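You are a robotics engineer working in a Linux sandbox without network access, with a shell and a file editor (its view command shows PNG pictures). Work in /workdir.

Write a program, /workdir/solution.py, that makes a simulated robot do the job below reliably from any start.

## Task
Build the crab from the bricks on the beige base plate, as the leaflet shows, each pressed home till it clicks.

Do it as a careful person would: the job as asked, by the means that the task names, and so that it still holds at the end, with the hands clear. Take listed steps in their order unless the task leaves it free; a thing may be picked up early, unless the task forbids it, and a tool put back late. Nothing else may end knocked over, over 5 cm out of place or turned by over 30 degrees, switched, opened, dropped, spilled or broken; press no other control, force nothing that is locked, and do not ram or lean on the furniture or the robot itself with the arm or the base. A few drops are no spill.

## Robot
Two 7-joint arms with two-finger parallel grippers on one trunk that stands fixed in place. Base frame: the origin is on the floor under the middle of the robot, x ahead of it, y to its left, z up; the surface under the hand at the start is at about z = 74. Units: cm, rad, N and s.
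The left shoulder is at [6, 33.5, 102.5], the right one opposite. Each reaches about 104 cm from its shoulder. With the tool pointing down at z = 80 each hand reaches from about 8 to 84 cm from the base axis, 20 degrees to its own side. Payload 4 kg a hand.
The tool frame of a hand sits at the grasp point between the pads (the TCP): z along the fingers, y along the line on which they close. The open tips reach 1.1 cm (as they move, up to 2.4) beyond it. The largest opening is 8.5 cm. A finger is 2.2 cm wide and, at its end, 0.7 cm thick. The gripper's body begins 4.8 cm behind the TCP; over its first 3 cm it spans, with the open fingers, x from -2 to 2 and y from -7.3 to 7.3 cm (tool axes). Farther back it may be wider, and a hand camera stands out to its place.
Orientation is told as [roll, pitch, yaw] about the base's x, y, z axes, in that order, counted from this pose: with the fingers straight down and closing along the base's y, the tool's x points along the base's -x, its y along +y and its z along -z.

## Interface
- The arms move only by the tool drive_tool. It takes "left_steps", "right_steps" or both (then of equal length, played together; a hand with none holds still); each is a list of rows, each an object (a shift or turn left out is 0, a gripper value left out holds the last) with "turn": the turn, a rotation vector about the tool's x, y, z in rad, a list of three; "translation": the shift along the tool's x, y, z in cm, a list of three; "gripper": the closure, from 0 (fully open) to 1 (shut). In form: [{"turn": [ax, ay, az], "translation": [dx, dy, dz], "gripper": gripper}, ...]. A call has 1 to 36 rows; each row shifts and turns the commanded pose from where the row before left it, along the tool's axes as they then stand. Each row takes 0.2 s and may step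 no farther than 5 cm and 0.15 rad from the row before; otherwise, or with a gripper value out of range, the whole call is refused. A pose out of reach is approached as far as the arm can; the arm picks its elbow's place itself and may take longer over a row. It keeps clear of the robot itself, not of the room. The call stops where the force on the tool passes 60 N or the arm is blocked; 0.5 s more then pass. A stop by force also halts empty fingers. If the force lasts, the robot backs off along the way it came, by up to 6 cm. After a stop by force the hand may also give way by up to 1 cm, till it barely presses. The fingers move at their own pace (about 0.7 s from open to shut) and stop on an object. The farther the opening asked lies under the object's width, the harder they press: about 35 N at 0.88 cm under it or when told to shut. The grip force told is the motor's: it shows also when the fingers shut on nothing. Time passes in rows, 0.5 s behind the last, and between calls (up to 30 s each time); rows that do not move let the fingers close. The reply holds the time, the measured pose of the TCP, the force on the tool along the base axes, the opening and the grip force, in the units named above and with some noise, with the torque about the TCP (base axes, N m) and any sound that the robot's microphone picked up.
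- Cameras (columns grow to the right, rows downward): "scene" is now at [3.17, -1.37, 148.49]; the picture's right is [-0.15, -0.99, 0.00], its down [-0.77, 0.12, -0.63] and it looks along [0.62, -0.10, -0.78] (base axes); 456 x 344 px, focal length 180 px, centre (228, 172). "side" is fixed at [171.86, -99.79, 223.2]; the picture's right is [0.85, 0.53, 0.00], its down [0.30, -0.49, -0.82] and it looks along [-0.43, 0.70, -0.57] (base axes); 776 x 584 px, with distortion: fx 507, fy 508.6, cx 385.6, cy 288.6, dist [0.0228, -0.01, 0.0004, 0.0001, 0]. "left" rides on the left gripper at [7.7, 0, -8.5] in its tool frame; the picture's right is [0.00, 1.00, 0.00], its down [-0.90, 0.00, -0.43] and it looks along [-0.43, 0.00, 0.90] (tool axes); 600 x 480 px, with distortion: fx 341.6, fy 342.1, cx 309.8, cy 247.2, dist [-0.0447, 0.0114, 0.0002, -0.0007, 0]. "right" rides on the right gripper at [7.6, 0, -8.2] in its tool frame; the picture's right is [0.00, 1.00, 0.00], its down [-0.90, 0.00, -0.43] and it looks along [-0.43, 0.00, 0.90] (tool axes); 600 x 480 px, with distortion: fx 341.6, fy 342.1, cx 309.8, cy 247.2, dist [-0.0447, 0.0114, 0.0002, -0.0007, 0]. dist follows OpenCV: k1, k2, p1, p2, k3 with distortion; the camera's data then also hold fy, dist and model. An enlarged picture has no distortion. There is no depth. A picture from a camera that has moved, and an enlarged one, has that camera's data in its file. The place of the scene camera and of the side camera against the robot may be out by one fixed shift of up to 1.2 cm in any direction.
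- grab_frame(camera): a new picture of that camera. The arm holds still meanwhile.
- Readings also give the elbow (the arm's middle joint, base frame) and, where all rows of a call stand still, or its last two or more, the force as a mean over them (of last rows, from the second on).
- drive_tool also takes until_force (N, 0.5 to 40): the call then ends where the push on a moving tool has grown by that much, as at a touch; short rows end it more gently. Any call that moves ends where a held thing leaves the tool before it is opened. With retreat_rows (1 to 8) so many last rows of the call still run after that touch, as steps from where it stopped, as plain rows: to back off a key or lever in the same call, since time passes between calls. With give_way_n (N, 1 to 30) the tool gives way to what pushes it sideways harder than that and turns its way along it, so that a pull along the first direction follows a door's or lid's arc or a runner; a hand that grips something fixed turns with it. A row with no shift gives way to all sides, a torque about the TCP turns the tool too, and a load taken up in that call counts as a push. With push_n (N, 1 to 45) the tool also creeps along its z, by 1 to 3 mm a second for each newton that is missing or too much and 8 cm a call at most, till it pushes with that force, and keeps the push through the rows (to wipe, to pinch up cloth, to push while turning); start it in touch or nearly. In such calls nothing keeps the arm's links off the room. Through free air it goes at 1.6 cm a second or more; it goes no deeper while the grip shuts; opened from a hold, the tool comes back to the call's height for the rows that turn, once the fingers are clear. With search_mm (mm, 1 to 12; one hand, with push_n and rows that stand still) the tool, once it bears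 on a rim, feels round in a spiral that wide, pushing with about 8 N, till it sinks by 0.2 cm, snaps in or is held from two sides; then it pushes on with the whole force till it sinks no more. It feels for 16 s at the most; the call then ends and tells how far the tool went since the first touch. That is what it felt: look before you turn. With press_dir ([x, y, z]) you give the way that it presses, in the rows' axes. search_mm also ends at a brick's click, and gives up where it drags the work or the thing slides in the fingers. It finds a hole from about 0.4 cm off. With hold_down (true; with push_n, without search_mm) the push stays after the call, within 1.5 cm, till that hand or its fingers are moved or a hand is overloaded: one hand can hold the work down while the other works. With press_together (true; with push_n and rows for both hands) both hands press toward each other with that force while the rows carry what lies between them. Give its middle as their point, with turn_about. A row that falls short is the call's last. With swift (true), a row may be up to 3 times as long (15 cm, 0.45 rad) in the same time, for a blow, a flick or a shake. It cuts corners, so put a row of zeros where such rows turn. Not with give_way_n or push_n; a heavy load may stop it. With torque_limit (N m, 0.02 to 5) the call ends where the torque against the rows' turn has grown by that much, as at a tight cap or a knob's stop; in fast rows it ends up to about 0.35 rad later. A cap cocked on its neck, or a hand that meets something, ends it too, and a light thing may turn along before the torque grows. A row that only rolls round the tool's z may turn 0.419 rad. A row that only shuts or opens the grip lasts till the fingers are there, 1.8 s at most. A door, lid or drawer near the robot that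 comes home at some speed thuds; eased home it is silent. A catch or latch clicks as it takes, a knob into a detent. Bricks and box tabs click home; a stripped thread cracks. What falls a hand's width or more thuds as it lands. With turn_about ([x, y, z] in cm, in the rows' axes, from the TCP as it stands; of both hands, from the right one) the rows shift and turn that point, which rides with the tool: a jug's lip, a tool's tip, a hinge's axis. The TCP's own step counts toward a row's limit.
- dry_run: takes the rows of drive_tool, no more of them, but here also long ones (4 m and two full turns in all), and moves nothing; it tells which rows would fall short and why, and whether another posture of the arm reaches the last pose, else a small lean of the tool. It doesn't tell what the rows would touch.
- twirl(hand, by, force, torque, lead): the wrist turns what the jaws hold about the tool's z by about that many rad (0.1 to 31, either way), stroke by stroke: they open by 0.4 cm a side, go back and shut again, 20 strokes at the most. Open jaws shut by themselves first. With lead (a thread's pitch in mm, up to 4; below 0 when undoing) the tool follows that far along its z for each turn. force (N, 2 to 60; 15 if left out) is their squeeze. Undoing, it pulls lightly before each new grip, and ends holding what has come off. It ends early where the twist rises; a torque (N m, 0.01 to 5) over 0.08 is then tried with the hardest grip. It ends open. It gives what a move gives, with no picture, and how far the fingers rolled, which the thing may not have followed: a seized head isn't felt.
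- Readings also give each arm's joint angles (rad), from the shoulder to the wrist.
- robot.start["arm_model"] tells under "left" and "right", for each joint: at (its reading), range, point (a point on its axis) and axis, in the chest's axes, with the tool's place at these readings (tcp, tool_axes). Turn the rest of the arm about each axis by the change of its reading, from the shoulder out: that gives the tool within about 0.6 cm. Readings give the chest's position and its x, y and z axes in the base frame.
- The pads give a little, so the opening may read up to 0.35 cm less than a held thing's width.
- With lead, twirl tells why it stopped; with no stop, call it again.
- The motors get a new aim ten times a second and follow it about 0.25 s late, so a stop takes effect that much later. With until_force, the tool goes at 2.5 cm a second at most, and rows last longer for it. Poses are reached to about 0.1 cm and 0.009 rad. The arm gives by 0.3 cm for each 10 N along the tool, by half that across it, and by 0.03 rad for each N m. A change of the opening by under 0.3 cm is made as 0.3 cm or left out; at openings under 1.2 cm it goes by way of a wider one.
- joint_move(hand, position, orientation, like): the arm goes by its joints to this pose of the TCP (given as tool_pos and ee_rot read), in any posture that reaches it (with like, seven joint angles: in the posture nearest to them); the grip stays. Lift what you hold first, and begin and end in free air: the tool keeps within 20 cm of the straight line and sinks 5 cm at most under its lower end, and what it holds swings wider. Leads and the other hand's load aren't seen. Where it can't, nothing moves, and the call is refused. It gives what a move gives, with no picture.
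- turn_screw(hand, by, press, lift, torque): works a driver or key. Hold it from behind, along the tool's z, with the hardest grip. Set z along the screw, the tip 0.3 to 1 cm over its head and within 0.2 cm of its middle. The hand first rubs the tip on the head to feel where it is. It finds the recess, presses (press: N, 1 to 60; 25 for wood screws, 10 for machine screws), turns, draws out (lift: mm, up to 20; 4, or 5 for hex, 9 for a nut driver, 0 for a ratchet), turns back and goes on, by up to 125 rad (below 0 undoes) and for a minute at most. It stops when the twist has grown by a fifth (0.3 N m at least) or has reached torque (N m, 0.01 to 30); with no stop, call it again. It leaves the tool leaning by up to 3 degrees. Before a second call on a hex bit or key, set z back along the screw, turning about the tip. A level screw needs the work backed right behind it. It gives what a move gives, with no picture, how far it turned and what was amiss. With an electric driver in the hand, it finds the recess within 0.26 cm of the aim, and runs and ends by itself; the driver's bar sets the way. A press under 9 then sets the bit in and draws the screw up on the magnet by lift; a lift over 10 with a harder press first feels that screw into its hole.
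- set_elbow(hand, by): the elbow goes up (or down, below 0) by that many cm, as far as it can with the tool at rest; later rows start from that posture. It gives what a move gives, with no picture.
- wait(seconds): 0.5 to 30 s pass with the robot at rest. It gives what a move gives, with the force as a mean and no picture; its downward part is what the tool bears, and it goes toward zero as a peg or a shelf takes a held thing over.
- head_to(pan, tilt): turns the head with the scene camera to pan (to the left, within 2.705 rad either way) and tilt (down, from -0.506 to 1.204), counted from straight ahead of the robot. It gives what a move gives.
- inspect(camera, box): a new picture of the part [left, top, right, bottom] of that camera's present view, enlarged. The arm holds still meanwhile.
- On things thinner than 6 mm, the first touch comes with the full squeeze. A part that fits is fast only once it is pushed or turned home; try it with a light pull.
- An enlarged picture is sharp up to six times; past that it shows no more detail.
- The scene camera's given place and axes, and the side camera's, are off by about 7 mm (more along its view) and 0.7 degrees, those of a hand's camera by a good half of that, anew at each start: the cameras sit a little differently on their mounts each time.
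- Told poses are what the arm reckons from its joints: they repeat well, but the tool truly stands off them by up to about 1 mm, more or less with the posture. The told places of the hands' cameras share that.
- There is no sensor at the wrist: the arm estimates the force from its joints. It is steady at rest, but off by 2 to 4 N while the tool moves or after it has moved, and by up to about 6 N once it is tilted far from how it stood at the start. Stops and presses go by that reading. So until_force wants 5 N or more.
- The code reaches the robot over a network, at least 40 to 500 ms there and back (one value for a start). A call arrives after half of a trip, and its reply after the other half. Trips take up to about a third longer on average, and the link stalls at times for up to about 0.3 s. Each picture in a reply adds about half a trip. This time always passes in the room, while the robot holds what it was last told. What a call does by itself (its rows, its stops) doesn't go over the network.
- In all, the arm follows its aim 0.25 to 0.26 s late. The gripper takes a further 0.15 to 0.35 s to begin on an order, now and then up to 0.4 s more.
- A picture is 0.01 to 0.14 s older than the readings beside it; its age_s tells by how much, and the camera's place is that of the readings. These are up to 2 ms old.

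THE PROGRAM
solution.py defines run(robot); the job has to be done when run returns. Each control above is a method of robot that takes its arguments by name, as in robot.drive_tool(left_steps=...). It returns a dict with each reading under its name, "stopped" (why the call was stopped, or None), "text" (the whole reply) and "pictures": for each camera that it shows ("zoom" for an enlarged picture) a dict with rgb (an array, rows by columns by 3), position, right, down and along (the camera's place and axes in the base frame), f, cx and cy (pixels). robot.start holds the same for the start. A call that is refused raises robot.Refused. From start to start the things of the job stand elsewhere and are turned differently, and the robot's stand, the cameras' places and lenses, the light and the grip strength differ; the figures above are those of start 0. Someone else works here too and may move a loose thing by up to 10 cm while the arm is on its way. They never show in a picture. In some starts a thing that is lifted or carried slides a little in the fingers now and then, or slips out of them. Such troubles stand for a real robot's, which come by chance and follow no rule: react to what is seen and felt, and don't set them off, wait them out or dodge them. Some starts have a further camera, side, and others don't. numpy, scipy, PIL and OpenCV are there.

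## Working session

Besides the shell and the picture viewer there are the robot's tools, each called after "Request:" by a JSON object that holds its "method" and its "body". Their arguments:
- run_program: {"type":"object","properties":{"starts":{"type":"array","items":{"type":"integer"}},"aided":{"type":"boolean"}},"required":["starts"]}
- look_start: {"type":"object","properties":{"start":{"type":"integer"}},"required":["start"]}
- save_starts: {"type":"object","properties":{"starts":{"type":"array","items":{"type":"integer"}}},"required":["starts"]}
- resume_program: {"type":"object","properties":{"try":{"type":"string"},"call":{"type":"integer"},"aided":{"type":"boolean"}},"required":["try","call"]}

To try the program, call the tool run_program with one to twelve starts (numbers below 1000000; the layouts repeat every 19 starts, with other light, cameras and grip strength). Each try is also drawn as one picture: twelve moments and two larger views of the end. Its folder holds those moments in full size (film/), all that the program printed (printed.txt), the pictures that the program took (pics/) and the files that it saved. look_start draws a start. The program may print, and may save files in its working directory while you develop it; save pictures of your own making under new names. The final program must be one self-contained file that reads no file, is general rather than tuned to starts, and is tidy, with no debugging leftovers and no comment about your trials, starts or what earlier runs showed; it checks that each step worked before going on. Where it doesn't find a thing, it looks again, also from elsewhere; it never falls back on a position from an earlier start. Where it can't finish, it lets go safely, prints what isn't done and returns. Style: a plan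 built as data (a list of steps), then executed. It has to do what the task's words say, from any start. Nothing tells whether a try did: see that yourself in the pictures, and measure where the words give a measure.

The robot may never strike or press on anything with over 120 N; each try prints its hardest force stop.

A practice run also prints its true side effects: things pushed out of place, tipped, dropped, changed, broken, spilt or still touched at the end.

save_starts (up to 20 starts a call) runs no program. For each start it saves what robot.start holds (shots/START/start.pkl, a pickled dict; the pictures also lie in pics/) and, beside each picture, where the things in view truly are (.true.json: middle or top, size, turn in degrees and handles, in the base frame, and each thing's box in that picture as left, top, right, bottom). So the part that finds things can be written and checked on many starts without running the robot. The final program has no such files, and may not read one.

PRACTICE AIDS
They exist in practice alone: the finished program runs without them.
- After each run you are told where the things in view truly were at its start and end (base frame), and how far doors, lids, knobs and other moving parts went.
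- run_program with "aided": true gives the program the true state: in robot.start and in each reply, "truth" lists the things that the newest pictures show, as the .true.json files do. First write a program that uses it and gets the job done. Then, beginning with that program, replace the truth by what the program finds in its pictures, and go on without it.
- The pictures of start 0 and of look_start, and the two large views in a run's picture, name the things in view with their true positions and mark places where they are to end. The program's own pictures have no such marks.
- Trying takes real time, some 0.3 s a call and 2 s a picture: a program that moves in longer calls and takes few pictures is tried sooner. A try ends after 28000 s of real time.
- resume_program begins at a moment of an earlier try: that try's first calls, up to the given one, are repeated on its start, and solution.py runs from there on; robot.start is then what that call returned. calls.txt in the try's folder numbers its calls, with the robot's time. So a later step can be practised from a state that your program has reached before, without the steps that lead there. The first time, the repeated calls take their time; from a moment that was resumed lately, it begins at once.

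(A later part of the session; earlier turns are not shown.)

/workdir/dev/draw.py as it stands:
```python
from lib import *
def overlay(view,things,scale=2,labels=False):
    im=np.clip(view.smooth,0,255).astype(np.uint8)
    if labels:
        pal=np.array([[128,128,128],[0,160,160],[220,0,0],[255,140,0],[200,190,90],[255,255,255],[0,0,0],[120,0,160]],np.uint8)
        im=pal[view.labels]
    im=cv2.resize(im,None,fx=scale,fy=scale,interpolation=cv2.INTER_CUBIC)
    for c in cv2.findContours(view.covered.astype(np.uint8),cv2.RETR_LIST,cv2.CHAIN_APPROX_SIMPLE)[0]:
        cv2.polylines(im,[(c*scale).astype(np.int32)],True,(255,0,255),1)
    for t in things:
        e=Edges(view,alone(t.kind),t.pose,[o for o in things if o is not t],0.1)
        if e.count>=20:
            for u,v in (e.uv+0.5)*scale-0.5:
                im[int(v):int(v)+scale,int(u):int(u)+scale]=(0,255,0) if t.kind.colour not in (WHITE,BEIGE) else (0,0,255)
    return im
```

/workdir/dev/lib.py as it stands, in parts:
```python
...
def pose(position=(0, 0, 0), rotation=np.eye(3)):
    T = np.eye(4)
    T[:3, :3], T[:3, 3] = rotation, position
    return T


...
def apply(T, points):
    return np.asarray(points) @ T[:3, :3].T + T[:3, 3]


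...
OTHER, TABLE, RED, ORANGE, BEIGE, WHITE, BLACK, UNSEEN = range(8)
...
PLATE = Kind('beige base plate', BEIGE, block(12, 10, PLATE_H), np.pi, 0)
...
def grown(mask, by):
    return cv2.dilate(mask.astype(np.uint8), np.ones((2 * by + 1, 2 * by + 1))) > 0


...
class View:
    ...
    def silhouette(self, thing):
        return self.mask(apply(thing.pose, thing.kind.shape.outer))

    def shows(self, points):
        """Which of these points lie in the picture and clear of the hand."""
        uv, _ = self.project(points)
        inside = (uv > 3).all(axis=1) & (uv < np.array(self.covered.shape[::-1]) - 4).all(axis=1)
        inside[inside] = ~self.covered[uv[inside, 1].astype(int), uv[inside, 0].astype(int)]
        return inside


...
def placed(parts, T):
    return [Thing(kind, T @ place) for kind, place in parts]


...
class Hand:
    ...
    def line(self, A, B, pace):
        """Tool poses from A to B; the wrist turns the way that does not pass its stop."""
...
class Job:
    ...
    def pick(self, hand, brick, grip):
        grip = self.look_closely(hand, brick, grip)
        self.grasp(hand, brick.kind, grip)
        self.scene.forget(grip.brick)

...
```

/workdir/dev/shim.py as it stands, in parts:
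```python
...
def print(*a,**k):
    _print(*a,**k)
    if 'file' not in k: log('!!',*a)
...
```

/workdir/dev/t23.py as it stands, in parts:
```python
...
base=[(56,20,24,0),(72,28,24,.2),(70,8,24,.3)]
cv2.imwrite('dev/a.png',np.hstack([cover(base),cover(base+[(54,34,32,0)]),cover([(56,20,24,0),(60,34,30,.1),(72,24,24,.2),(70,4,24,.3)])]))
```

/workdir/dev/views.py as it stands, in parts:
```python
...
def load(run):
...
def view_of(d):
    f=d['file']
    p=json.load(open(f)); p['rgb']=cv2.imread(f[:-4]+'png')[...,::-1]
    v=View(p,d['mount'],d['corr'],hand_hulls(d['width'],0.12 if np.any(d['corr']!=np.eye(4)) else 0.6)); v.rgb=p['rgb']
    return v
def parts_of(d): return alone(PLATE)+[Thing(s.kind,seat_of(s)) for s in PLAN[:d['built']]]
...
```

```bash
cd /workdir; cat > dev/t27.py <<'P'
# colour statistics over all shots: table, plate, orange, red, white
import sys,glob,json,pickle; sys.path.insert(0,'/workdir/dev')
from lib import *
def hsv(c):
    h,s,v=cv2.cvtColor(np.float32(c).reshape(1,1,3),cv2.COLOR_RGB2HSV)[0,0]; return (h+60)%360-60,s,v
def collect():
    out=[]
    for d in sorted(glob.glob('shots/*'),key=lambda s:int(s.split('/')[1])):
        for cam in('left','right'):
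            im=cv2.GaussianBlur(cv2.imread(d+'/pics/000_%s.png'%cam)[...,::-1].astype(np.float32),(0,0),0.8)
            T=json.load(open(d+'/pics/000_%s.true.json'%cam))['things']
            H,S,V=cv2.split(cv2.cvtColor(im,cv2.COLOR_RGB2HSV))
            teal=(abs(H-180)<35)&(S>0.15)&(V>60)
            if teal.sum()<3000: continue
            row=dict(name=d.split('/')[1]+cam[0],table=np.median(im[teal],axis=0))
            for key in('beige','orange','red','white'):
                px=[]
                for t in T:
                    if t['name'].startswith(key) and ('brick' in t['name'] or 'plate' in t['name']):
                        l,tp,r,b=t['box']; cx,cy=(l+r)//2,(tp+b)//2; w,h=max((r-l)//6,1),max((b-tp)//6,1)
                        if 0<cx-w and cx+w<600 and 0<cy-h and cy+h<480:
                            p=im[cy-h:cy+h+1,cx-w:cx+w+1].reshape(-1,3); tl=teal[cy-h:cy+h+1,cx-w:cx+w+1].ravel()
                            px.append(p[(p.max(axis=1)>90)&~tl])
                px=np.vstack(px) if px else []
                row[key]=px if len(px)>40 else None
            out.append(row)
    return out
if __name__=='__main__':
    R=collect(); pickle.dump(R,open('dev/colours.pkl','wb'))
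    for r in R:
        print('%5s'%r['name'],r['table'].round().astype(int),' | '.join('%s %3.0f %.2f %3.0f'%(k[0],*hsv(np.median(r[k].reshape(-1,3),axis=0))) if r[k] is not None else ' '*14 for k in('table','beige','orange','red','white')))
P
python dev/t27.py
```

```text
Traceback (most recent call last):
  File "/workdir/dev/t27.py", line 29, in <module>
    R=collect(); pickle.dump(R,open('dev/colours.pkl','wb'))
  File "/workdir/dev/t27.py", line 20, in collect
    l,tp,r,b=t['box']; cx,cy=(l+r)//2,(tp+b)//2; w,h=max((r-l)//6,1),max((b-tp)//6,1)
             ~^^^^^^^
KeyError: 'box'
```

```bash
cd /workdir; sed -i "s/if t\['name'\].startswith(key) and/if 'box' in t and t['name'].startswith(key) and/" dev/t27.py; python dev/t27.py
```

```text
   0l [117 176 182] t 186 0.36 182 | b  22 0.04 140 | o  26 0.71 232 | r   1 0.82 185 | w  47 0.02 228
   0r [126 179 182] t 183 0.31 182 | b  39 0.29 218 | o  29 0.67 251 | r  -0 0.71 208 | w  28 0.06 243
   1l [111 170 174] t 184 0.36 174 | b  41 0.23 204 | o  28 0.74 234 | r   1 0.82 187 | w  19 0.01 235
   1r [105 161 163] t 182 0.36 163 | b  47 0.27 191 | o  29 0.74 216 | r   1 0.75 191 | w  86 0.01 213
   2l [106 153 143] t 168 0.31 153 | b  37 0.36 218 | o  20 0.61 236 | r   2 0.86 196 | w  30 0.16 232
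   2r [129 196 195] t 179 0.34 196 | b  44 0.29 238 | o  30 0.64 248 | r   2 0.78 227 | w  45 0.03 246
   3l [124 189 189] t 179 0.35 189 | b  43 0.27 235 | o  25 0.70 248 | r   1 0.80 203 | w  53 0.03 250
   3r [128 188 189] t 181 0.32 189 | b  42 0.30 239 | o  27 0.63 250 | r   1 0.75 231 |               
   4l [114 169 176] t 187 0.36 176 | b  38 0.25 187 | o  27 0.74 238 | r   0 0.72 193 | w -45 0.02 237
   4r [120 176 177] t 182 0.33 177 | b  44 0.25 215 | o  27 0.61 227 | r   1 0.79 206 | w 214 0.00 228
   5l [118 172 168] t 175 0.31 172 | b  34 0.18 131 | o  29 0.72 234 | r   2 0.80 192 | w  52 0.05 217
   5r [131 187 182] t 175 0.30 187 | b  45 0.28 225 | o  27 0.75 235 | r   1 0.78 215 |               
   6l [120 181 179] t 178 0.34 181 | b  43 0.20 233 | o  28 0.67 247 | r   1 0.82 205 | w  53 0.04 244
   6r [126 191 191] t 180 0.34 191 | b  45 0.30 234 | o  27 0.61 250 | r   1 0.76 232 | w  49 0.01 251
   7l [103 158 159] t 181 0.35 159 | b  41 0.31 202 | o  27 0.69 234 | r   1 0.81 176 | w  30 0.06 227
   7r [118 183 185] t 182 0.36 185 | b  44 0.28 227 | o  26 0.62 247 | r   1 0.78 211 | w  50 0.01 244
   8l [167 225 219] t 174 0.26 225 | b  28 0.22 132 | o  35 0.65 253 | r   3 0.73 245 | w  51 0.02 253
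   8r [146 195 192] t 176 0.25 195 | b  39 0.27 239 | o  31 0.64 252 | r   2 0.77 226 | w  27 0.06 243
   9l [ 99 149 152] t 183 0.34 152 | b  43 0.20 200 | o  26 0.70 211 | r   1 0.83 169 | w  88 0.02 212
   9r [135 187 184] t 177 0.28 187 | b  38 0.36 241 | o  28 0.72 253 | r   1 0.78 233 | w  41 0.05 249
  10l [111 170 178] t 188 0.38 178 | b  39 0.20 228 | o  23 0.72 239 | r  -1 0.70 215 | w  13 0.01 243
  10r [107 156 156] t 180 0.32 156 | b  39 0.35 208 | o  23 0.77 234 | r   0 0.79 197 | w  29 0.07 236
  11l [131 202 210] t 187 0.38 210 | b  84 0.07 131 | o  34 0.55 235 | r   0 0.73 194 | w 193 0.09 243
  11r [116 161 156] t 173 0.28 161 | b  45 0.28 186 | o  34 0.61 202 | r   2 0.71 188 |               
  12l [143 212 219] t 186 0.35 219 | b  40 0.09 155 | o  31 0.67 252 | r   1 0.80 217 | w 156 0.01 251
  12r [153 219 222] t 183 0.31 222 | b  48 0.23 222 | o  36 0.65 253 | r   0 0.71 247 | w  69 0.00 253
  13l [153 213 212] t 179 0.28 213 | b  49 0.17 249 | o  32 0.51 252 | r   1 0.81 229 | w  42 0.01 252
  13r [133 198 207] t 188 0.36 207 | b  54 0.19 195 | o  34 0.58 238 | r   1 0.73 205 | w 192 0.07 242
  14l [ 98 148 152] t 185 0.36 152 | b  35 0.35 178 | o  23 0.78 231 | r   1 0.86 174 | w  25 0.11 219
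  14r [103 177 197] t 193 0.48 197 | b  50 0.20 217 | o  26 0.73 251 | r  -2 0.79 210 | w 194 0.03 251
  15l [132 193 192] t 179 0.32 193 | b  38 0.26 239 | o  27 0.61 251 | r   1 0.83 225 | w  42 0.03 252
  15r [113 167 166] t 179 0.32 167 | b  42 0.31 203 | o  25 0.60 234 | r   2 0.80 206 | w  39 0.04 221
  16l [120 186 185] t 179 0.36 186 | b  48 0.19 242 | o  27 0.72 249 | r   1 0.85 204 | w  57 0.01 251
  16r [108 167 167] t 179 0.35 167 | b  44 0.29 203 | o  29 0.66 230 | r   0 0.76 208 |               
  17l [122 178 177] t 180 0.31 178 | b  41 0.20 227 | o  27 0.72 240 | r   1 0.83 197 | w  50 0.02 241
  17r [149 215 211] t 177 0.31 215 | b  50 0.27 251 | o  37 0.60 253 | r   1 0.76 251 | w  65 0.01 254
  18l [107 157 150] t 172 0.32 157 | b  41 0.27 213 | o  26 0.71 222 | r   2 0.76 199 | w  41 0.07 221
  18r [133 188 181] t 172 0.29 188 | b  44 0.30 245 | o  26 0.70 253 | r   2 0.81 224 |               
  64l [120 175 168] t 173 0.32 175 | b  40 0.26 231 | o  31 0.68 251 | r   1 0.83 199 | w  44 0.08 246
  64r [132 182 176] t 173 0.27 182 | b  37 0.36 232 | o  29 0.66 254 | r   1 0.77 222 | w  29 0.11 248
 200l [124 180 176] t 176 0.31 180 | b  37 0.26 240 | o  26 0.72 248 | r   3 0.60 231 | w  41 0.06 251
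 200r [124 187 192] t 184 0.35 192 | b  47 0.24 222 | o  26 0.74 233 | r   0 0.75 220 | w 162 0.02 244
 201l [120 176 179] t 182 0.33 179 | b  38 0.30 219 | o  27 0.64 254 | r   1 0.83 212 | w  31 0.04 251
 201r [129 191 193] t 182 0.33 193 | b  30 0.20 167 | o  29 0.77 252 | r   1 0.80 227 | w  35 0.02 252
 202l [165 234 238] t 184 0.31 238 |                | o  20 0.85 225 | r   1 0.61 225 | w  50 0.01 253
 202r [125 181 181] t 180 0.31 181 | b  43 0.29 222 | o  31 0.64 252 | r   1 0.76 215 | w  42 0.05 245
 203l [118 174 177] t 182 0.33 177 | b  40 0.19 226 | o  27 0.55 237 | r   1 0.82 193 | w  32 0.04 234
 203r [128 187 188] t 181 0.32 188 | b  41 0.26 240 | o  26 0.75 251 | r   1 0.82 218 |               
 204l [146 196 192] t 175 0.26 196 | b  37 0.21 234 | o  29 0.66 250 | r   2 0.78 228 | w  37 0.07 247
 204r [166 230 230] t 179 0.28 230 | b  54 0.20 249 | o  37 0.55 253 | r   2 0.73 249 | w  48 0.01 254
 205l [110 166 166] t 180 0.34 166 | b  41 0.28 196 | o  26 0.71 227 | r   1 0.83 183 | w  45 0.04 227
 205r [136 199 201] t 181 0.32 201 | b  44 0.27 241 | o  30 0.66 254 | r   0 0.74 235 | w  38 0.02 250
 206l [141 200 202] t 182 0.30 202 | b  44 0.19 241 | o  31 0.67 250 | r   1 0.84 218 | w  40 0.02 249
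 206r [135 197 204] t 185 0.34 204 | b  45 0.23 233 | o  29 0.61 251 | r   0 0.73 232 | w  84 0.00 250
 207l [116 172 173] t 181 0.33 173 | b  40 0.24 226 | o  23 0.76 233 | r   1 0.85 194 | w  42 0.03 241
 207r [130 197 203] t 185 0.36 203 | b  47 0.25 231 | o  31 0.66 252 | r  -0 0.75 229 | w 164 0.01 248
 208l [112 171 171] t 181 0.35 171 | b  42 0.26 219 | o  24 0.78 228 | r   1 0.80 204 | w  48 0.03 227
 208r [110 164 163] t 179 0.33 164 | b  43 0.32 203 | o  29 0.61 235 | r   1 0.79 200 | w  43 0.05 203
 209l [166 221 215] t 174 0.25 221 | b  37 0.14 201 | o  36 0.66 253 | r   2 0.80 233 | w  50 0.02 253
 209r [154 207 205] t 177 0.26 207 | b  44 0.24 241 | o  32 0.68 245 | r   1 0.75 221 | w  48 0.02 249
 210l [119 178 182] t 184 0.35 182 | b  41 0.19 233 | o  26 0.74 241 | r   1 0.84 200 | w  30 0.02 233
 210r [132 197 204] t 185 0.35 204 | b  45 0.23 236 | o  30 0.67 251 | r   0 0.75 227 | w  62 0.00 253
 211l [125 191 198] t 186 0.37 198 | b  42 0.18 230 | o  25 0.64 242 | r   0 0.76 210 | w  48 0.01 247
 211r [114 170 178] t 187 0.36 178 | b  41 0.24 210 | o  26 0.68 209 | r  -1 0.73 196 | w   8 0.02 228
 212l [136 201 207] t 185 0.34 207 | b  49 0.15 242 | o  27 0.48 252 | r   1 0.77 212 | w 109 0.01 242
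 212r [165 233 240] t 185 0.31 240 | b  55 0.13 251 | o  35 0.68 253 | r   0 0.73 250 |               
 213l [142 192 185] t 172 0.26 192 | b  43 0.24 246 | o  29 0.56 251 | r   2 0.84 225 | w  40 0.02 251
 213r [121 163 154] t 167 0.26 163 | b  40 0.35 205 | o  29 0.63 226 | r   2 0.77 200 | w  41 0.07 223
 214l [121 195 211] t 190 0.42 211 | b  50 0.12 235 | o  31 0.60 251 | r  -0 0.80 218 | w 183 0.00 243
 214r [104 163 171] t 187 0.39 171 | b  47 0.24 186 | o  25 0.67 210 | r  -0 0.73 187 | w 146 0.02 207
 215l [ 98 157 159] t 182 0.38 159 | b  46 0.19 216 | o  28 0.71 225 | r   1 0.84 180 | w  80 0.03 227
 215r [119 174 174] t 179 0.32 174 | b  41 0.30 190 | o  26 0.77 220 | r   2 0.79 209 |               
 216l [122 188 202] t 191 0.39 202 | b  39 0.15 231 | o  29 0.60 250 | r  -1 0.78 200 | w 257 0.01 247
 216r [116 166 167] t 181 0.31 167 | b  40 0.30 200 | o  27 0.65 234 | r   0 0.76 192 | w  33 0.08 223
 217l [110 159 155] t 176 0.31 159 | b  37 0.30 214 | o  26 0.70 236 | r   1 0.85 192 | w  25 0.10 226
 217r [123 177 173] t 175 0.31 177 | b  40 0.34 227 | o  28 0.66 251 | r   1 0.78 219 | w  33 0.08 244
 218l [ 98 152 152] t 179 0.36 152 | b  43 0.28 199 | o  22 0.59 223 | r   1 0.86 175 | w  51 0.04 201
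 218r [103 161 162] t 181 0.37 162 | b  46 0.29 209 | o  27 0.70 229 | r   1 0.80 188 | w  69 0.03 232
```

```bash
cd /workdir; cat > dev/t28.py <<'P'
# pixel samples of the work from run pictures
import sys,pickle; sys.path.insert(0,'/workdir/dev')
from views import *
rng=np.random.default_rng(0); out={}
for run in sorted(glob.glob('runs/02[1248]_start*')):
    try: D=load(run)
    except Exception as e: print(run,'skip',str(e)[:50]); continue
    ns=sorted(D); pick=[]
    for a,b in zip(ns,ns[1:]):
        d=D[a]
        if d['work'] is None or D[b]['work'] is None or d['built']!=D[b]['built'] or not np.any(d['corr']!=np.eye(4)) or d['held']: continue
        pick.append((a,b))
    S={}
    for a,b in [pick[i] for i in rng.permutation(len(pick))[:30]]:
        d=D[a]; v=view_of(d); W=D[b]['work']
        if v.shows(apply(W,PLATE.shape.studs)).mean()<0.5: continue
        things=placed(parts_of(d),W); exp=np.zeros(v.labels.shape,np.uint8)
        for t in sorted(things,key=lambda t:(round(t.pose[2,3],0),-np.linalg.norm(t.pose[:3,3]-v.eye))): exp[v.silhouette(t)]=t.kind.colour
        for c in(BEIGE,ORANGE,RED,WHITE):
            m=~grown(exp!=c,5)&~v.covered
            px=v.smooth[m]
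            if len(px): S.setdefault((d['name'],c),[]).append(px[rng.integers(len(px),size=max(1,len(px)//40))])
        S.setdefault((d['name'],TABLE),[]).append(v.smooth[v.labels==TABLE][::400])
    for (name,c),l in S.items(): out[run[5:]+name[0],c]=np.vstack(l)
    print(run,len(pick),flush=True)
pickle.dump(out,open('dev/pixels.pkl','wb'))
P
time python dev/t28.py | tr '\n' ';'
```

```text
runs/021_start0 33;runs/021_start3 58;runs/021_start4 48;runs/021_start5 57;runs/021_start6 52;runs/021_start7 63;runs/022_start0 42;runs/022_start10 52;runs/022_start8 44;runs/022_start9 57;runs/024_start11 83;runs/024_start12 102;runs/024_start14 98;runs/024_start15 180;runs/028_start16 104;runs/028_start17 42;runs/028_start18 43;runs/028_start57 53;runs/028_start60 0;runs/028_start64 76;
real	0m13.477s
user	0m12.092s
sys	0m0.460s
```

```bash
cd /workdir; cat > dev/t29.py <<'P'
import sys,pickle; sys.path.insert(0,'/workdir/dev')
from lib import *
P=pickle.load(open('dev/pixels.pkl','rb'))
names=sorted({n for n,c in P if (n,ORANGE) in P})
col={BEIGE:(90,200,220),ORANGE:(0,120,255),RED:(60,60,255),WHITE:(255,255,255),TABLE:(200,200,0)}
tiles=[]
for n in names+['all']:
    im=np.zeros((260,360,3),np.uint8)
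    for c in(BEIGE,RED,WHITE,ORANGE):
        px=np.vstack([P[m,c] for m in (names if n=='all' else [n]) if (m,c) in P] or [np.zeros((1,3),np.float32)])
        px=px[np.random.default_rng(0).integers(len(px),size=2500)]
        h,s,v=cv2.cvtColor(px[None],cv2.COLOR_RGB2HSV)[0].T; h=(h+60)%360-60
        x=np.clip((h+15)*4,0,359).astype(int); y=np.clip(259-s*259,0,259).astype(int); im[y,x]=col[c]
    for hh in(0,12,25,38,50): cv2.line(im,((hh+15)*4,0),((hh+15)*4,259),(70,70,70),1)
    for ss in(.15,.25,.5): cv2.line(im,(0,int(259-ss*259)),(359,int(259-ss*259)),(70,70,70),1)
    cv2.putText(im,n,(220,15),0,.45,(255,255,255)); tiles.append(im)
while len(tiles)%5: tiles.append(tiles[0]*0)
cv2.imwrite('dev/a.png',np.vstack([np.hstack(tiles[i:i+5]) for i in range(0,len(tiles),5)])); print(len(tiles))
P
python dev/t29.py
```

```text
25
```

View /workdir/dev/a.png

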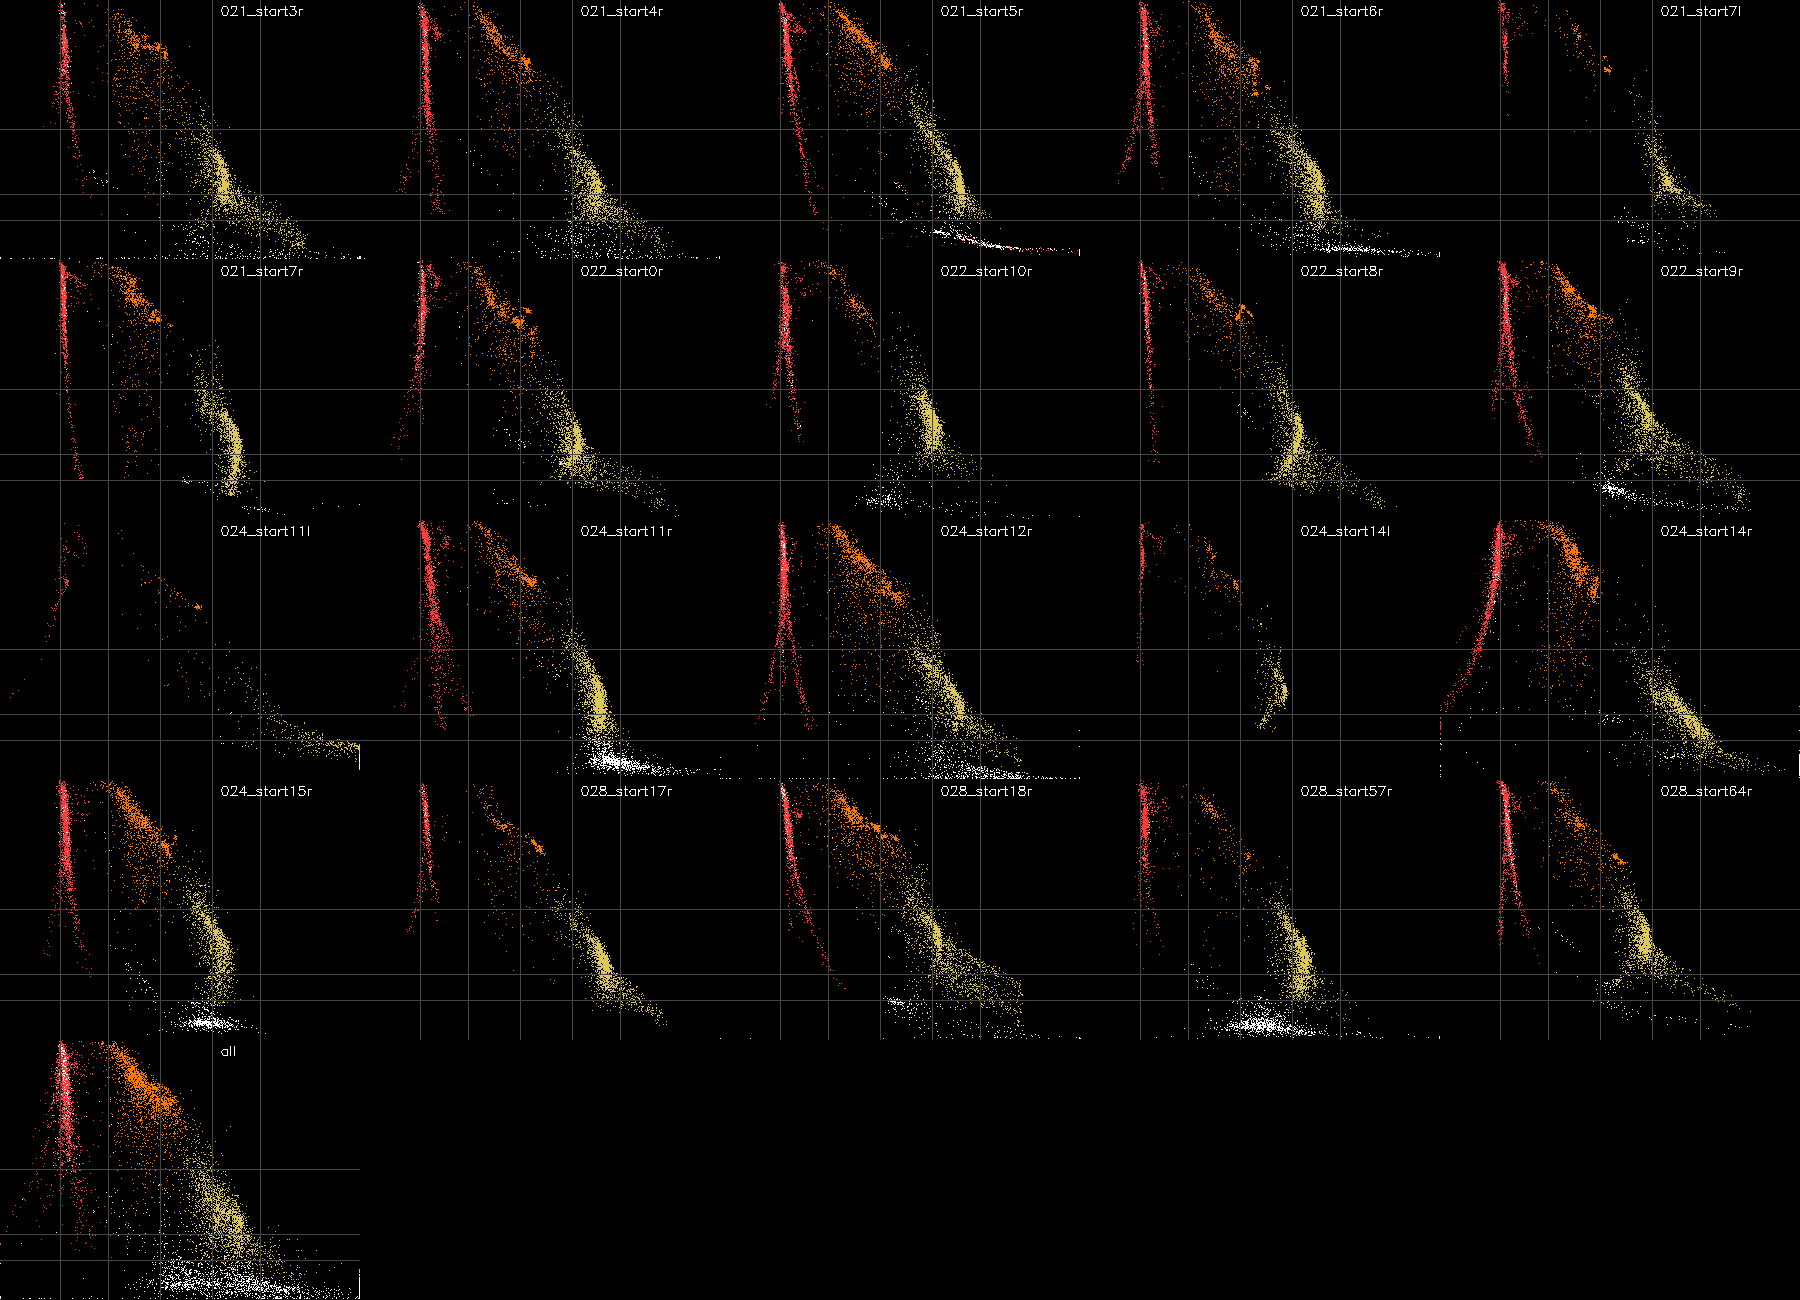

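```bash
cd /workdir; cat > dev/t30.py <<'P'
import sys,pickle; sys.path.insert(0,'/workdir/dev')
from lib import *
P=pickle.load(open('dev/pixels.pkl','rb')); R=pickle.load(open('dev/colours.pkl','rb'))
def hs(px):
    h,s,v=cv2.cvtColor(np.float32(px)[None],cv2.COLOR_RGB2HSV)[0].T; return (h+60)%360-60,s
rules={'old':lambda h,s:(h>12)&(h<=38)&(s>0.25),
 'a':lambda h,s:(h>12)&(h<45)&(s>np.clip(0.03*h-0.5,0.25,0.5)),
 'b':lambda h,s:(h>12)&(h<45)&(s>np.clip(0.03*h-0.55,0.25,0.5)),
 'c':lambda h,s:(h>12)&(h<45)&(s>np.clip(0.02*h-0.25,0.25,0.55)),
 'd':lambda h,s:(h>12)&(h<45)&(s>np.clip(0.03*h-0.55,0.25,0.45))}
for k,f in rules.items():
    for title,sets in(('run plate',[P[n,c] for n,c in P if c==BEIGE and len(P[n,c])>500]),('run orange',[P[n,c] for n,c in P if c==ORANGE and len(P[n,c])>200]),('shot plate',[r['beige'] for r in R if r['beige'] is not None and r['name'][-1]=='r']),('shot orange',[r['orange'] for r in R if r['orange'] is not None])):
        fr=np.array([f(*hs(px)).mean() for px in sets]); print(k,title,'as orange: min %.2f p10 %.2f med %.2f p90 %.2f max %.2f'%tuple(np.percentile(fr,[0,10,50,90,100])))
P
python dev/t30.py; head -40 dev/t19.py; head -30 dev/t21.py dev/t25.py
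```

```text
old run plate as orange: min 0.00 p10 0.02 med 0.12 p90 0.55 max 0.89
old run orange as orange: min 0.88 p10 0.95 med 0.98 p90 0.99 max 0.99
old shot plate as orange: min 0.00 p10 0.00 med 0.00 p90 0.12 max 1.00
old shot orange as orange: min 0.49 p10 0.85 med 1.00 p90 1.00 max 1.00
a run plate as orange: min 0.00 p10 0.00 med 0.04 p90 0.13 max 0.19
a run orange as orange: min 0.88 p10 0.95 med 0.97 p90 0.98 max 0.99
a shot plate as orange: min 0.00 p10 0.00 med 0.00 p90 0.01 max 0.03
a shot orange as orange: min 0.56 p10 0.75 med 1.00 p90 1.00 max 1.00
b run plate as orange: min 0.00 p10 0.00 med 0.05 p90 0.14 max 0.22
b run orange as orange: min 0.88 p10 0.95 med 0.97 p90 0.99 max 0.99
b shot plate as orange: min 0.00 p10 0.00 med 0.00 p90 0.01 max 0.05
b shot orange as orange: min 0.58 p10 0.80 med 1.00 p90 1.00 max 1.00
c run plate as orange: min 0.00 p10 0.00 med 0.05 p90 0.18 max 0.27
c run orange as orange: min 0.88 p10 0.95 med 0.97 p90 0.99 max 0.99
c shot plate as orange: min 0.00 p10 0.00 med 0.00 p90 0.01 max 0.04
c shot orange as orange: min 0.54 p10 0.82 med 1.00 p90 1.00 max 1.00
d run plate as orange: min 0.00 p10 0.01 med 0.08 p90 0.21 max 0.30
d run orange as orange: min 0.88 p10 0.95 med 0.97 p90 0.99 max 0.99
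d shot plate as orange: min 0.00 p10 0.00 med 0.00 p90 0.04 max 0.08
d shot orange as orange: min 0.59 p10 0.82 med 1.00 p90 1.00 max 1.00
import os; os.environ['OMP_NUM_THREADS']='1'; os.environ['OPENBLAS_NUM_THREADS']='1'
import sys,time,gzip,pickle,re,glob; sys.path.insert(0,'/workdir/dev')
from views import *
import lib
cv2.setNumThreads(1)
K={k.name:k for k in KINDS}
def cases():
    for run in sorted(glob.glob('/workdir/runs/02[1-9]_start*')):
        for m in re.finditer(r'^> recover #(\d+)',open(run+'/log.txt').read(),re.M): yield run,int(m.group(1))
def setup(run,n0):
    D=load(run); st=pickle.load(gzip.open('%s/state_%d.pkl'%(run,n0)))
    ns=[n for n in D if n>n0][:3]; views=[view_of(D[n]) for n in ns]
    _,name,last=st['job']['strays'][-1]; d=D[ns[-1]]
    known=placed(parts_of(d),d['work'])+[Thing(K[b[1]],b[2]) for b in st['scene']['bricks']]
    return views,K[name],last,known,d['table']
def one(case):
    views,kind,last,known,z=setup(*case); got=[]
    lib.is_real=lambda v,k,r,kn: got.append(r) or True
    lib.find_stray(views,kind,last[:3,3],known,z)
    return case,tuple(got[0])
if __name__=='__main__':
    from multiprocessing import Pool
    t=time.time(); R=dict(Pool(2).map(one,list(cases()),1)); pickle.dump(R,open('/workdir/dev/strays.pkl','wb')); print(len(R),time.time()-t)
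==> dev/t21.py <==
import sys; sys.path.insert(0,'/workdir/dev')
from t19 import *
R=pickle.load(open('/workdir/dev/strays.pkl','rb')); out=[]
for i,(case,r) in enumerate(R.items()):
    r=Fit(*r); views,kind,last,known,z=setup(*case)
    covers=[v.silhouette(Thing(kind,r.pose))&~v.covered for v in views]
    sc=np.concatenate([unexplained(v,kind.colour,known)[c] for v,c in zip(views,covers)])
    out.append('%d:%s%.1f'%(i,'Y' if is_real(views,kind,r,known) else 'n',sc.mean() if len(sc) else 0))
print(*out)

==> dev/t25.py <==
# regression: new lib against dev/lib_old.py
import sys; sys.path.insert(0,'/workdir/dev')
from t19 import *
import lib_old as O
cs=[]
for case in cs:
    views,kind,last,known,z=setup(*case)
    conv=lambda t: O.Thing({k.name:k for k in O.KINDS+[O.PLATE]}[t.kind.name],t.pose)
    a=lib.find_stray(views,kind,last[:3,3],known,z); b=O.find_stray(views,conv(Thing(kind,last)).kind,last[:3,3],[conv(t) for t in known],z)
    print(case,kind.name,a and b and abs(a.pose-b.pose).max(),a is None,b is None)
D=load('/workdir/runs/024_start11'); ns=sorted(D)[5:8]
out=[]
for M in (lib,O):
    views=[view_of(D[n]) for n in ns]; sc=M.Scene(); seen=[sc.update(v,74.05) for v in views]
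    out.append((M.calibrate(views,seen,74.05),sc.work,len(sc.bricks)))
print(abs(out[0][0]-out[1][0]).max(),abs(out[0][1]-out[1][1]).max(),out[0][2],out[1][2])
```

```bash
cd /workdir; cp solution.py dev/sol_028.py; cp -r src dev/src_028; cat > solution.py <<'P'
def run(robot):
    print(robot.start['text'])
    print([k for k in robot.start])
    r = robot.drive_tool(right_steps=[{'translation': [-1.7, 0.1, -2.0]}, {}])
    print(r['text'])
P
```

```text
(no output)
```

Request:
{"method": "resume_program", "body": {"try": "028_start60", "call": 20, "aided": true}}

```text
start 60: the program ran to its end; ended at 58 s after 1 calls; force stops 0; side effects: none; picture: runs/030_start60/film.png
truly, at the start (base frame, cm): beige base plate middle [71.3, -13.4, 74.5], turned -112.0 degrees; white two-by-four brick middle [71.1, 28.9, 75.2], turned 81.0 degrees; white two-by-four brick middle [71.8, 8.1, 75.2], turned -80.0 degrees; red two-by-three sloped brick middle [66.5, -51.6, 75.2], turned -74.0 degrees; red two-by-three sloped brick middle [87.8, 14.3, 75.2], turned -89.0 degrees; red two-by-three sloped brick middle [81.4, -34.0, 75.2], turned 69.0 degrees; red two-by-three sloped brick middle [60.3, -46.2, 75.2], turned -105.0 degrees; orange two-by-four brick middle [81.0, 4.1, 75.2], turned -70.0 degrees; orange two-by-four brick middle [55.8, 4.0, 75.2], turned 76.0 degrees; orange two-by-two sloped brick middle [53.6, -30.8, 75.2], turned 98.0 degrees; orange two-by-two sloped brick middle [72.8, 21.0, 75.2], turned -106.0 degrees; red two-by-six brick middle [71.5, -32.3, 75.2], turned -87.0 degrees; red two-by-six brick middle [65.8, -31.6, 75.2], turned -89.0 degrees; red two-by-six brick middle [64.7, 9.6, 75.2], turned -94.0 degrees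; red two-by-four brick middle [89.0, 25.3, 75.2], turned 128.0 degrees; red two-by-four sloped brick middle [62.9, 29.7, 75.2], turned -2.0 degrees
truly, at the end (base frame, cm): beige base plate middle [71.3, -13.4, 74.5], turned -112.0 degrees; white two-by-four brick middle [71.1, 28.9, 75.2], turned 81.0 degrees; white two-by-four brick middle [71.8, 8.1, 75.2], turned -80.0 degrees; red two-by-three sloped brick middle [66.5, -51.6, 75.2], turned -74.0 degrees; red two-by-three sloped brick middle [87.8, 14.3, 75.2], turned -89.0 degrees; red two-by-three sloped brick middle [81.4, -34.0, 75.2], turned 69.0 degrees; red two-by-three sloped brick middle [60.3, -46.2, 75.2], turned -105.0 degrees; orange two-by-four brick middle [81.0, 4.1, 75.2], turned -70.0 degrees; orange two-by-four brick middle [55.8, 4.0, 75.2], turned 76.0 degrees; orange two-by-two sloped brick middle [53.6, -30.8, 75.2], turned 98.0 degrees; orange two-by-two sloped brick middle [72.8, 21.0, 75.2], turned -106.0 degrees; red two-by-six brick middle [71.5, -32.3, 75.2], turned -87.0 degrees; red two-by-six brick middle [65.8, -31.6, 75.2], turned -89.0 degrees; red two-by-six brick middle [64.7, 9.6, 75.2], turned -94.0 degrees; red two-by-four brick middle [89.0, 25.3, 75.2], turned 128.0 degrees; red two-by-four sloped brick middle [62.9, 29.7, 75.2], turned -2.0 degrees
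clock: 57.2
left_tool_pos: [49.93, 35.86, 94.03]
left_ee_rot: [0.003, 0.0, -1.456]
left_wrist_force: [0.1, 0.3, -1.2]
left_moment: [0.0, -0.12, -0.1]
left_width: 8.52
left_gripper_force: 0.1
left_joint angles: [0.417, 0.469, 0.705, 1.712, -0.34, 1.084, -1.29]
left_elbow: [24.01, 25.8, 139.81]
right_tool_pos: [68.25, -15.65, 88.02]
right_ee_rot: [0.002, 0.002, -0.175]
right_wrist_force: [-0.3, 1.3, 0.4]
right_moment: [-0.25, -0.07, -0.04]
right_width: 8.47
right_gripper_force: 0.1
right_joint angles: [0.679, 1.361, 1.775, 0.908, -1.527, 1.861, -3.06]
right_elbow: [38.9, -8.09, 110.59]
right hand out of reach, approached as far as the arm can: row 5 (row 5: joint 7 at its end (1 is at the shoulder); short by 2.9 cm and 0.035 rad)
right joints allow a turn about the tool's z of: [0.0, -6.109]
chest position: [0.01, -0.03, 102.48]
chest axes: [[1.0, 0.0, 0.0], [0.0, 1.0, 0.0], [0.0, 0.0, 1.0]]
['stopped', 'text', 'clock', 'left_tool_pos', 'left_ee_rot', 'left_wrist_force', 'left_moment', 'left_width', 'left_gripper_force', 'left_joint angles', 'left_elbow', 'right_tool_pos', 'right_ee_rot', 'right_wrist_force', 'right_moment', 'right_width', 'right_gripper_force', 'right_joint angles', 'right_elbow', 'right hand out of reach, approached as far as the arm can', "right joints allow a turn about the tool's z of", 'chest position', 'chest axes', 'truth', 'pictures', 'arm_model']
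clock: 58.2
left_tool_pos: [49.92, 35.86, 94.04]
left_ee_rot: [0.003, 0.0, -1.456]
left_wrist_force: [0.0, 0.4, -1.2]
left_moment: [0.0, -0.13, -0.11]
left_width: 8.52
left_gripper_force: 0.1
left_joint angles: [0.417, 0.469, 0.705, 1.712, -0.339, 1.084, -1.29]
left_elbow: [24.01, 25.8, 139.81]
right_tool_pos: [68.33, -15.51, 88.19]
right_ee_rot: [0.0, 0.0, -0.175]
right_wrist_force: [0.0, 1.0, -0.2]
right_moment: [-0.23, -0.08, 0.0]
right_width: 8.47
right_gripper_force: 0.1
right_joint angles: [0.674, 1.375, 1.82, 0.897, -1.571, 1.887, -3.068]
right_elbow: [39.21, -8.21, 110.01]
right hand out of reach, approached as far as the arm can: row 1 (row 1: joint 7 at its end (1 is at the shoulder); short by 2.5 cm and 0.0 rad)
right joints allow a turn about the tool's z of: [0.0, -6.109]
chest position: [0.01, -0.03, 102.48]
chest axes: [[1.0, 0.0, 0.0], [0.0, 1.0, 0.0], [0.0, 0.0, 1.0]]
```

```bash
cd /workdir; cp dev/sol_028.py solution.py; python - <<'P'
import pickle,glob,numpy as np
for d in sorted(glob.glob('shots/*'),key=lambda s:int(s.split('/')[1])):
    s=pickle.load(open(d+'/start.pkl','rb'))
    print(d[6:],*[(n[0],np.round(s[n+'_tool_pos']).astype(int).tolist(),round(s[n+'_ee_rot'][2],2),np.round(s[n+'_joint angles'],1).tolist()) for n in('left','right')])
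P
```

```text
0 ('l', [43, 17, 108], 0.0, [-0.0, 0.3, -0.6, 1.5, 0.1, 1.4, 2.6]) ('r', [50, -22, 105], -0.0, [-0.3, 0.5, -0.9, 1.4, 0.4, 1.4, 2.6])
1 ('l', [44, 15, 107], -0.0, [0.0, 0.3, -0.6, 1.5, 0.2, 1.4, 2.5]) ('r', [50, -21, 103], 0.0, [-0.4, 0.6, -1.1, 1.4, 0.5, 1.4, 2.4])
2 ('l', [52, 14, 103], -0.0, [-0.0, 0.6, -0.7, 1.3, 0.4, 1.4, 2.5]) ('r', [48, -26, 100], -0.0, [-0.6, 0.6, -1.2, 1.6, 0.6, 1.4, 2.4])
3 ('l', [43, 15, 107], 0.0, [-0.0, 0.3, -0.6, 1.5, 0.2, 1.4, 2.5]) ('r', [56, -28, 98], -0.0, [-0.5, 0.8, -1.1, 1.4, 0.7, 1.4, 2.5])
4 ('l', [45, 11, 107], 0.0, [0.2, 0.3, -0.4, 1.4, 0.1, 1.4, 2.5]) ('r', [47, -33, 107], -0.0, [-0.8, 0.6, -1.3, 1.5, 0.5, 1.5, 2.6])
5 ('l', [42, 19, 108], 0.0, [-0.1, 0.2, -0.6, 1.5, 0.1, 1.4, 2.6]) ('r', [52, -29, 101], 0.0, [-0.5, 0.6, -1.0, 1.4, 0.5, 1.4, 2.6])
6 ('l', [51, 18, 100], 0.0, [-0.1, 0.5, -0.7, 1.4, 0.3, 1.3, 2.5]) ('r', [53, -23, 100], 0.0, [-0.3, 0.6, -0.9, 1.4, 0.5, 1.4, 2.5])
7 ('l', [51, 20, 102], -0.0, [-0.2, 0.5, -0.8, 1.4, 0.4, 1.4, 2.5]) ('r', [47, -28, 103], -0.0, [-0.7, 0.7, -1.4, 1.6, 0.7, 1.5, 2.4])
8 ('l', [44, 12, 104], 0.0, [0.1, 0.4, -0.6, 1.5, 0.2, 1.4, 2.5]) ('r', [43, -16, 106], 0.0, [-0.1, 0.3, -0.8, 1.5, 0.2, 1.4, 2.5])
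9 ('l', [50, 21, 100], 0.0, [-0.3, 0.5, -0.9, 1.5, 0.4, 1.3, 2.5]) ('r', [48, -25, 106], -0.0, [-0.6, 0.6, -1.3, 1.4, 0.5, 1.5, 2.4])
10 ('l', [51, 20, 98], -0.0, [-0.2, 0.5, -0.7, 1.5, 0.3, 1.2, 2.6]) ('r', [49, -24, 99], -0.0, [-0.4, 0.6, -1.0, 1.6, 0.5, 1.3, 2.5])
11 ('l', [43, 16, 108], 0.0, [-0.0, 0.3, -0.6, 1.5, 0.2, 1.4, 2.6]) ('r', [49, -23, 99], -0.0, [-0.4, 0.6, -1.0, 1.6, 0.5, 1.3, 2.5])
12 ('l', [44, 14, 107], -0.0, [-0.0, 0.4, -0.7, 1.5, 0.2, 1.4, 2.4]) ('r', [49, -24, 99], -0.0, [-0.4, 0.5, -1.0, 1.6, 0.5, 1.3, 2.5])
13 ('l', [52, 16, 100], -0.0, [-0.1, 0.6, -0.7, 1.4, 0.3, 1.3, 2.5]) ('r', [46, -29, 105], -0.0, [-0.8, 0.6, -1.5, 1.5, 0.6, 1.5, 2.4])
14 ('l', [44, 13, 106], -0.0, [0.1, 0.3, -0.5, 1.5, 0.2, 1.4, 2.5]) ('r', [47, -27, 101], -0.0, [-0.7, 0.7, -1.4, 1.6, 0.7, 1.5, 2.3])
15 ('l', [50, 21, 104], 0.0, [-0.1, 0.4, -0.6, 1.4, 0.3, 1.4, 2.6]) ('r', [49, -24, 103], -0.0, [-0.5, 0.6, -1.2, 1.5, 0.5, 1.4, 2.4])
16 ('l', [50, 22, 103], 0.0, [-0.2, 0.4, -0.7, 1.4, 0.3, 1.4, 2.6]) ('r', [52, -28, 100], 0.0, [-0.5, 0.6, -1.0, 1.5, 0.5, 1.3, 2.6])
17 ('l', [51, 18, 103], 0.0, [-0.1, 0.5, -0.6, 1.4, 0.3, 1.4, 2.6]) ('r', [47, -27, 107], -0.0, [-0.6, 0.6, -1.3, 1.4, 0.5, 1.5, 2.5])
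18 ('l', [50, 20, 105], 0.0, [-0.2, 0.5, -0.7, 1.4, 0.3, 1.4, 2.6]) ('r', [53, -34, 99], -0.0, [-0.7, 0.7, -1.1, 1.5, 0.6, 1.4, 2.6])
64 ('l', [51, 17, 100], -0.0, [-0.1, 0.5, -0.7, 1.4, 0.3, 1.3, 2.5]) ('r', [49, -23, 101], -0.0, [-0.4, 0.6, -1.1, 1.5, 0.5, 1.4, 2.4])
200 ('l', [51, 17, 104], -0.0, [-0.0, 0.5, -0.6, 1.3, 0.3, 1.4, 2.6]) ('r', [46, -29, 107], 0.0, [-0.8, 0.6, -1.5, 1.5, 0.6, 1.6, 2.5])
201 ('l', [44, 12, 108], 0.0, [0.2, 0.3, -0.4, 1.4, 0.1, 1.5, 2.5]) ('r', [45, -30, 108], -0.0, [-0.8, 0.6, -1.5, 1.5, 0.6, 1.6, 2.5])
202 ('l', [43, 62, 105], 0.0, [-0.4, 0.4, 0.4, 1.4, -0.1, 1.4, -2.3]) ('r', [50, -21, 104], -0.0, [-0.3, 0.5, -0.9, 1.4, 0.4, 1.4, 2.5])
203 ('l', [51, 17, 99], 0.0, [-0.1, 0.5, -0.6, 1.4, 0.3, 1.3, 2.5]) ('r', [53, -34, 100], 0.0, [-0.7, 0.7, -1.2, 1.5, 0.6, 1.4, 2.6])
204 ('l', [50, 21, 103], 0.0, [-0.2, 0.5, -0.7, 1.4, 0.3, 1.4, 2.6]) ('r', [48, -26, 108], -0.0, [-0.6, 0.5, -1.3, 1.4, 0.5, 1.6, 2.5])
205 ('l', [53, 12, 101], 0.0, [0.1, 0.6, -0.5, 1.2, 0.3, 1.4, 2.5]) ('r', [47, -27, 100], 0.0, [-0.5, 0.5, -1.0, 1.6, 0.4, 1.3, 2.6])
206 ('l', [52, 17, 98], 0.0, [-0.2, 0.6, -0.9, 1.4, 0.5, 1.3, 2.4]) ('r', [49, -24, 102], -0.0, [-0.5, 0.6, -1.1, 1.5, 0.5, 1.4, 2.5])
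207 ('l', [43, 15, 105], 0.0, [-0.0, 0.3, -0.6, 1.5, 0.2, 1.4, 2.5]) ('r', [46, -29, 102], -0.0, [-0.7, 0.7, -1.5, 1.6, 0.7, 1.5, 2.3])
208 ('l', [44, 13, 104], 0.0, [-0.0, 0.4, -0.8, 1.5, 0.3, 1.4, 2.4]) ('r', [49, -24, 107], -0.0, [-0.5, 0.5, -1.2, 1.4, 0.5, 1.5, 2.5])
209 ('l', [44, 13, 108], 0.0, [0.1, 0.3, -0.5, 1.4, 0.2, 1.5, 2.5]) ('r', [46, -29, 108], -0.0, [-0.7, 0.6, -1.4, 1.5, 0.5, 1.6, 2.5])
210 ('l', [53, 13, 98], 0.0, [0.1, 0.6, -0.6, 1.4, 0.3, 1.3, 2.5]) ('r', [46, -29, 107], -0.0, [-0.7, 0.6, -1.4, 1.5, 0.6, 1.5, 2.5])
211 ('l', [50, 21, 98], 0.0, [-0.1, 0.5, -0.6, 1.5, 0.3, 1.2, 2.6]) ('r', [46, -29, 104], 0.0, [-0.8, 0.6, -1.5, 1.6, 0.6, 1.5, 2.4])
212 ('l', [53, 12, 98], -0.0, [0.1, 0.6, -0.5, 1.3, 0.3, 1.3, 2.5]) ('r', [54, -32, 99], -0.0, [-0.6, 0.7, -1.1, 1.4, 0.6, 1.4, 2.6])
213 ('l', [52, 16, 101], -0.0, [-0.1, 0.6, -0.7, 1.3, 0.4, 1.4, 2.5]) ('r', [47, -27, 103], -0.0, [-0.7, 0.7, -1.4, 1.6, 0.6, 1.5, 2.4])
214 ('l', [50, 20, 103], 0.0, [-0.1, 0.5, -0.7, 1.4, 0.3, 1.3, 2.6]) ('r', [50, -22, 106], -0.0, [-0.4, 0.5, -1.1, 1.4, 0.5, 1.5, 2.5])
215 ('l', [52, 16, 99], 0.0, [-0.1, 0.6, -0.7, 1.4, 0.4, 1.3, 2.5]) ('r', [46, -29, 102], 0.0, [-0.8, 0.7, -1.5, 1.6, 0.7, 1.5, 2.3])
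216 ('l', [50, 20, 100], -0.0, [-0.1, 0.5, -0.6, 1.5, 0.3, 1.3, 2.6]) ('r', [48, -25, 106], -0.0, [-0.5, 0.6, -1.3, 1.4, 0.5, 1.5, 2.4])
217 ('l', [52, 16, 100], 0.0, [-0.0, 0.6, -0.7, 1.4, 0.3, 1.3, 2.5]) ('r', [50, -21, 99], 0.0, [-0.3, 0.5, -0.9, 1.5, 0.4, 1.3, 2.5])
218 ('l', [53, 12, 99], -0.0, [0.1, 0.6, -0.6, 1.3, 0.3, 1.3, 2.5]) ('r', [48, -26, 106], -0.0, [-0.6, 0.6, -1.3, 1.5, 0.6, 1.5, 2.4])
```

Request:
{"method": "save_starts", "body": {"starts": [60,219,220,221,222,223,224,225,226,227,228,229,230,231,232,233,234,235,236,237]}}

```text
shots/60: start.pkl, pics/000_scene.true.json, pics/000_right.true.json, pics/000_left.true.json, pics/000_side.true.json
shots/219: start.pkl, pics/000_scene.true.json, pics/000_right.true.json, pics/000_left.true.json, pics/000_side.true.json
shots/220: start.pkl, pics/000_scene.true.json, pics/000_right.true.json, pics/000_left.true.json, pics/000_side.true.json
shots/221: start.pkl, pics/000_scene.true.json, pics/000_right.true.json, pics/000_left.true.json, pics/000_side.true.json
shots/222: start.pkl, pics/000_scene.true.json, pics/000_right.true.json, pics/000_left.true.json, pics/000_side.true.json
shots/223: start.pkl, pics/000_scene.true.json, pics/000_right.true.json, pics/000_left.true.json, pics/000_side.true.json
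shots/224: start.pkl, pics/000_scene.true.json, pics/000_right.true.json, pics/000_left.true.json, pics/000_side.true.json
shots/225: start.pkl, pics/000_scene.true.json, pics/000_right.true.json, pics/000_left.true.json, pics/000_side.true.json
shots/226: start.pkl, pics/000_scene.true.json, pics/000_right.true.json, pics/000_left.true.json, pics/000_side.true.json
shots/227: start.pkl, pics/000_scene.true.json, pics/000_right.true.json, pics/000_left.true.json, pics/000_side.true.json
shots/228: start.pkl, pics/000_scene.true.json, pics/000_right.true.json, pics/000_left.true.json, pics/000_side.true.json
shots/229: start.pkl, pics/000_scene.true.json, pics/000_right.true.json, pics/000_left.true.json, pics/000_side.true.json
shots/230: start.pkl, pics/000_scene.true.json, pics/000_right.true.json, pics/000_left.true.json, pics/000_side.true.json
shots/231: start.pkl, pics/000_scene.true.json, pics/000_right.true.json, pics/000_left.true.json, pics/000_side.true.json
shots/232: start.pkl, pics/000_scene.true.json, pics/000_right.true.json, pics/000_left.true.json, pics/000_side.true.json
shots/233: start.pkl, pics/000_scene.true.json, pics/000_right.true.json, pics/000_left.true.json, pics/000_side.true.json
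shots/234: start.pkl, pics/000_scene.true.json, pics/000_right.true.json, pics/000_left.true.json, pics/000_side.true.json
shots/235: start.pkl, pics/000_scene.true.json, pics/000_right.true.json, pics/000_left.true.json, pics/000_side.true.json
shots/236: start.pkl, pics/000_scene.true.json, pics/000_right.true.json, pics/000_left.true.json, pics/000_side.true.json
shots/237: start.pkl, pics/000_scene.true.json, pics/000_right.true.json, pics/000_left.true.json, pics/000_side.true.json
```

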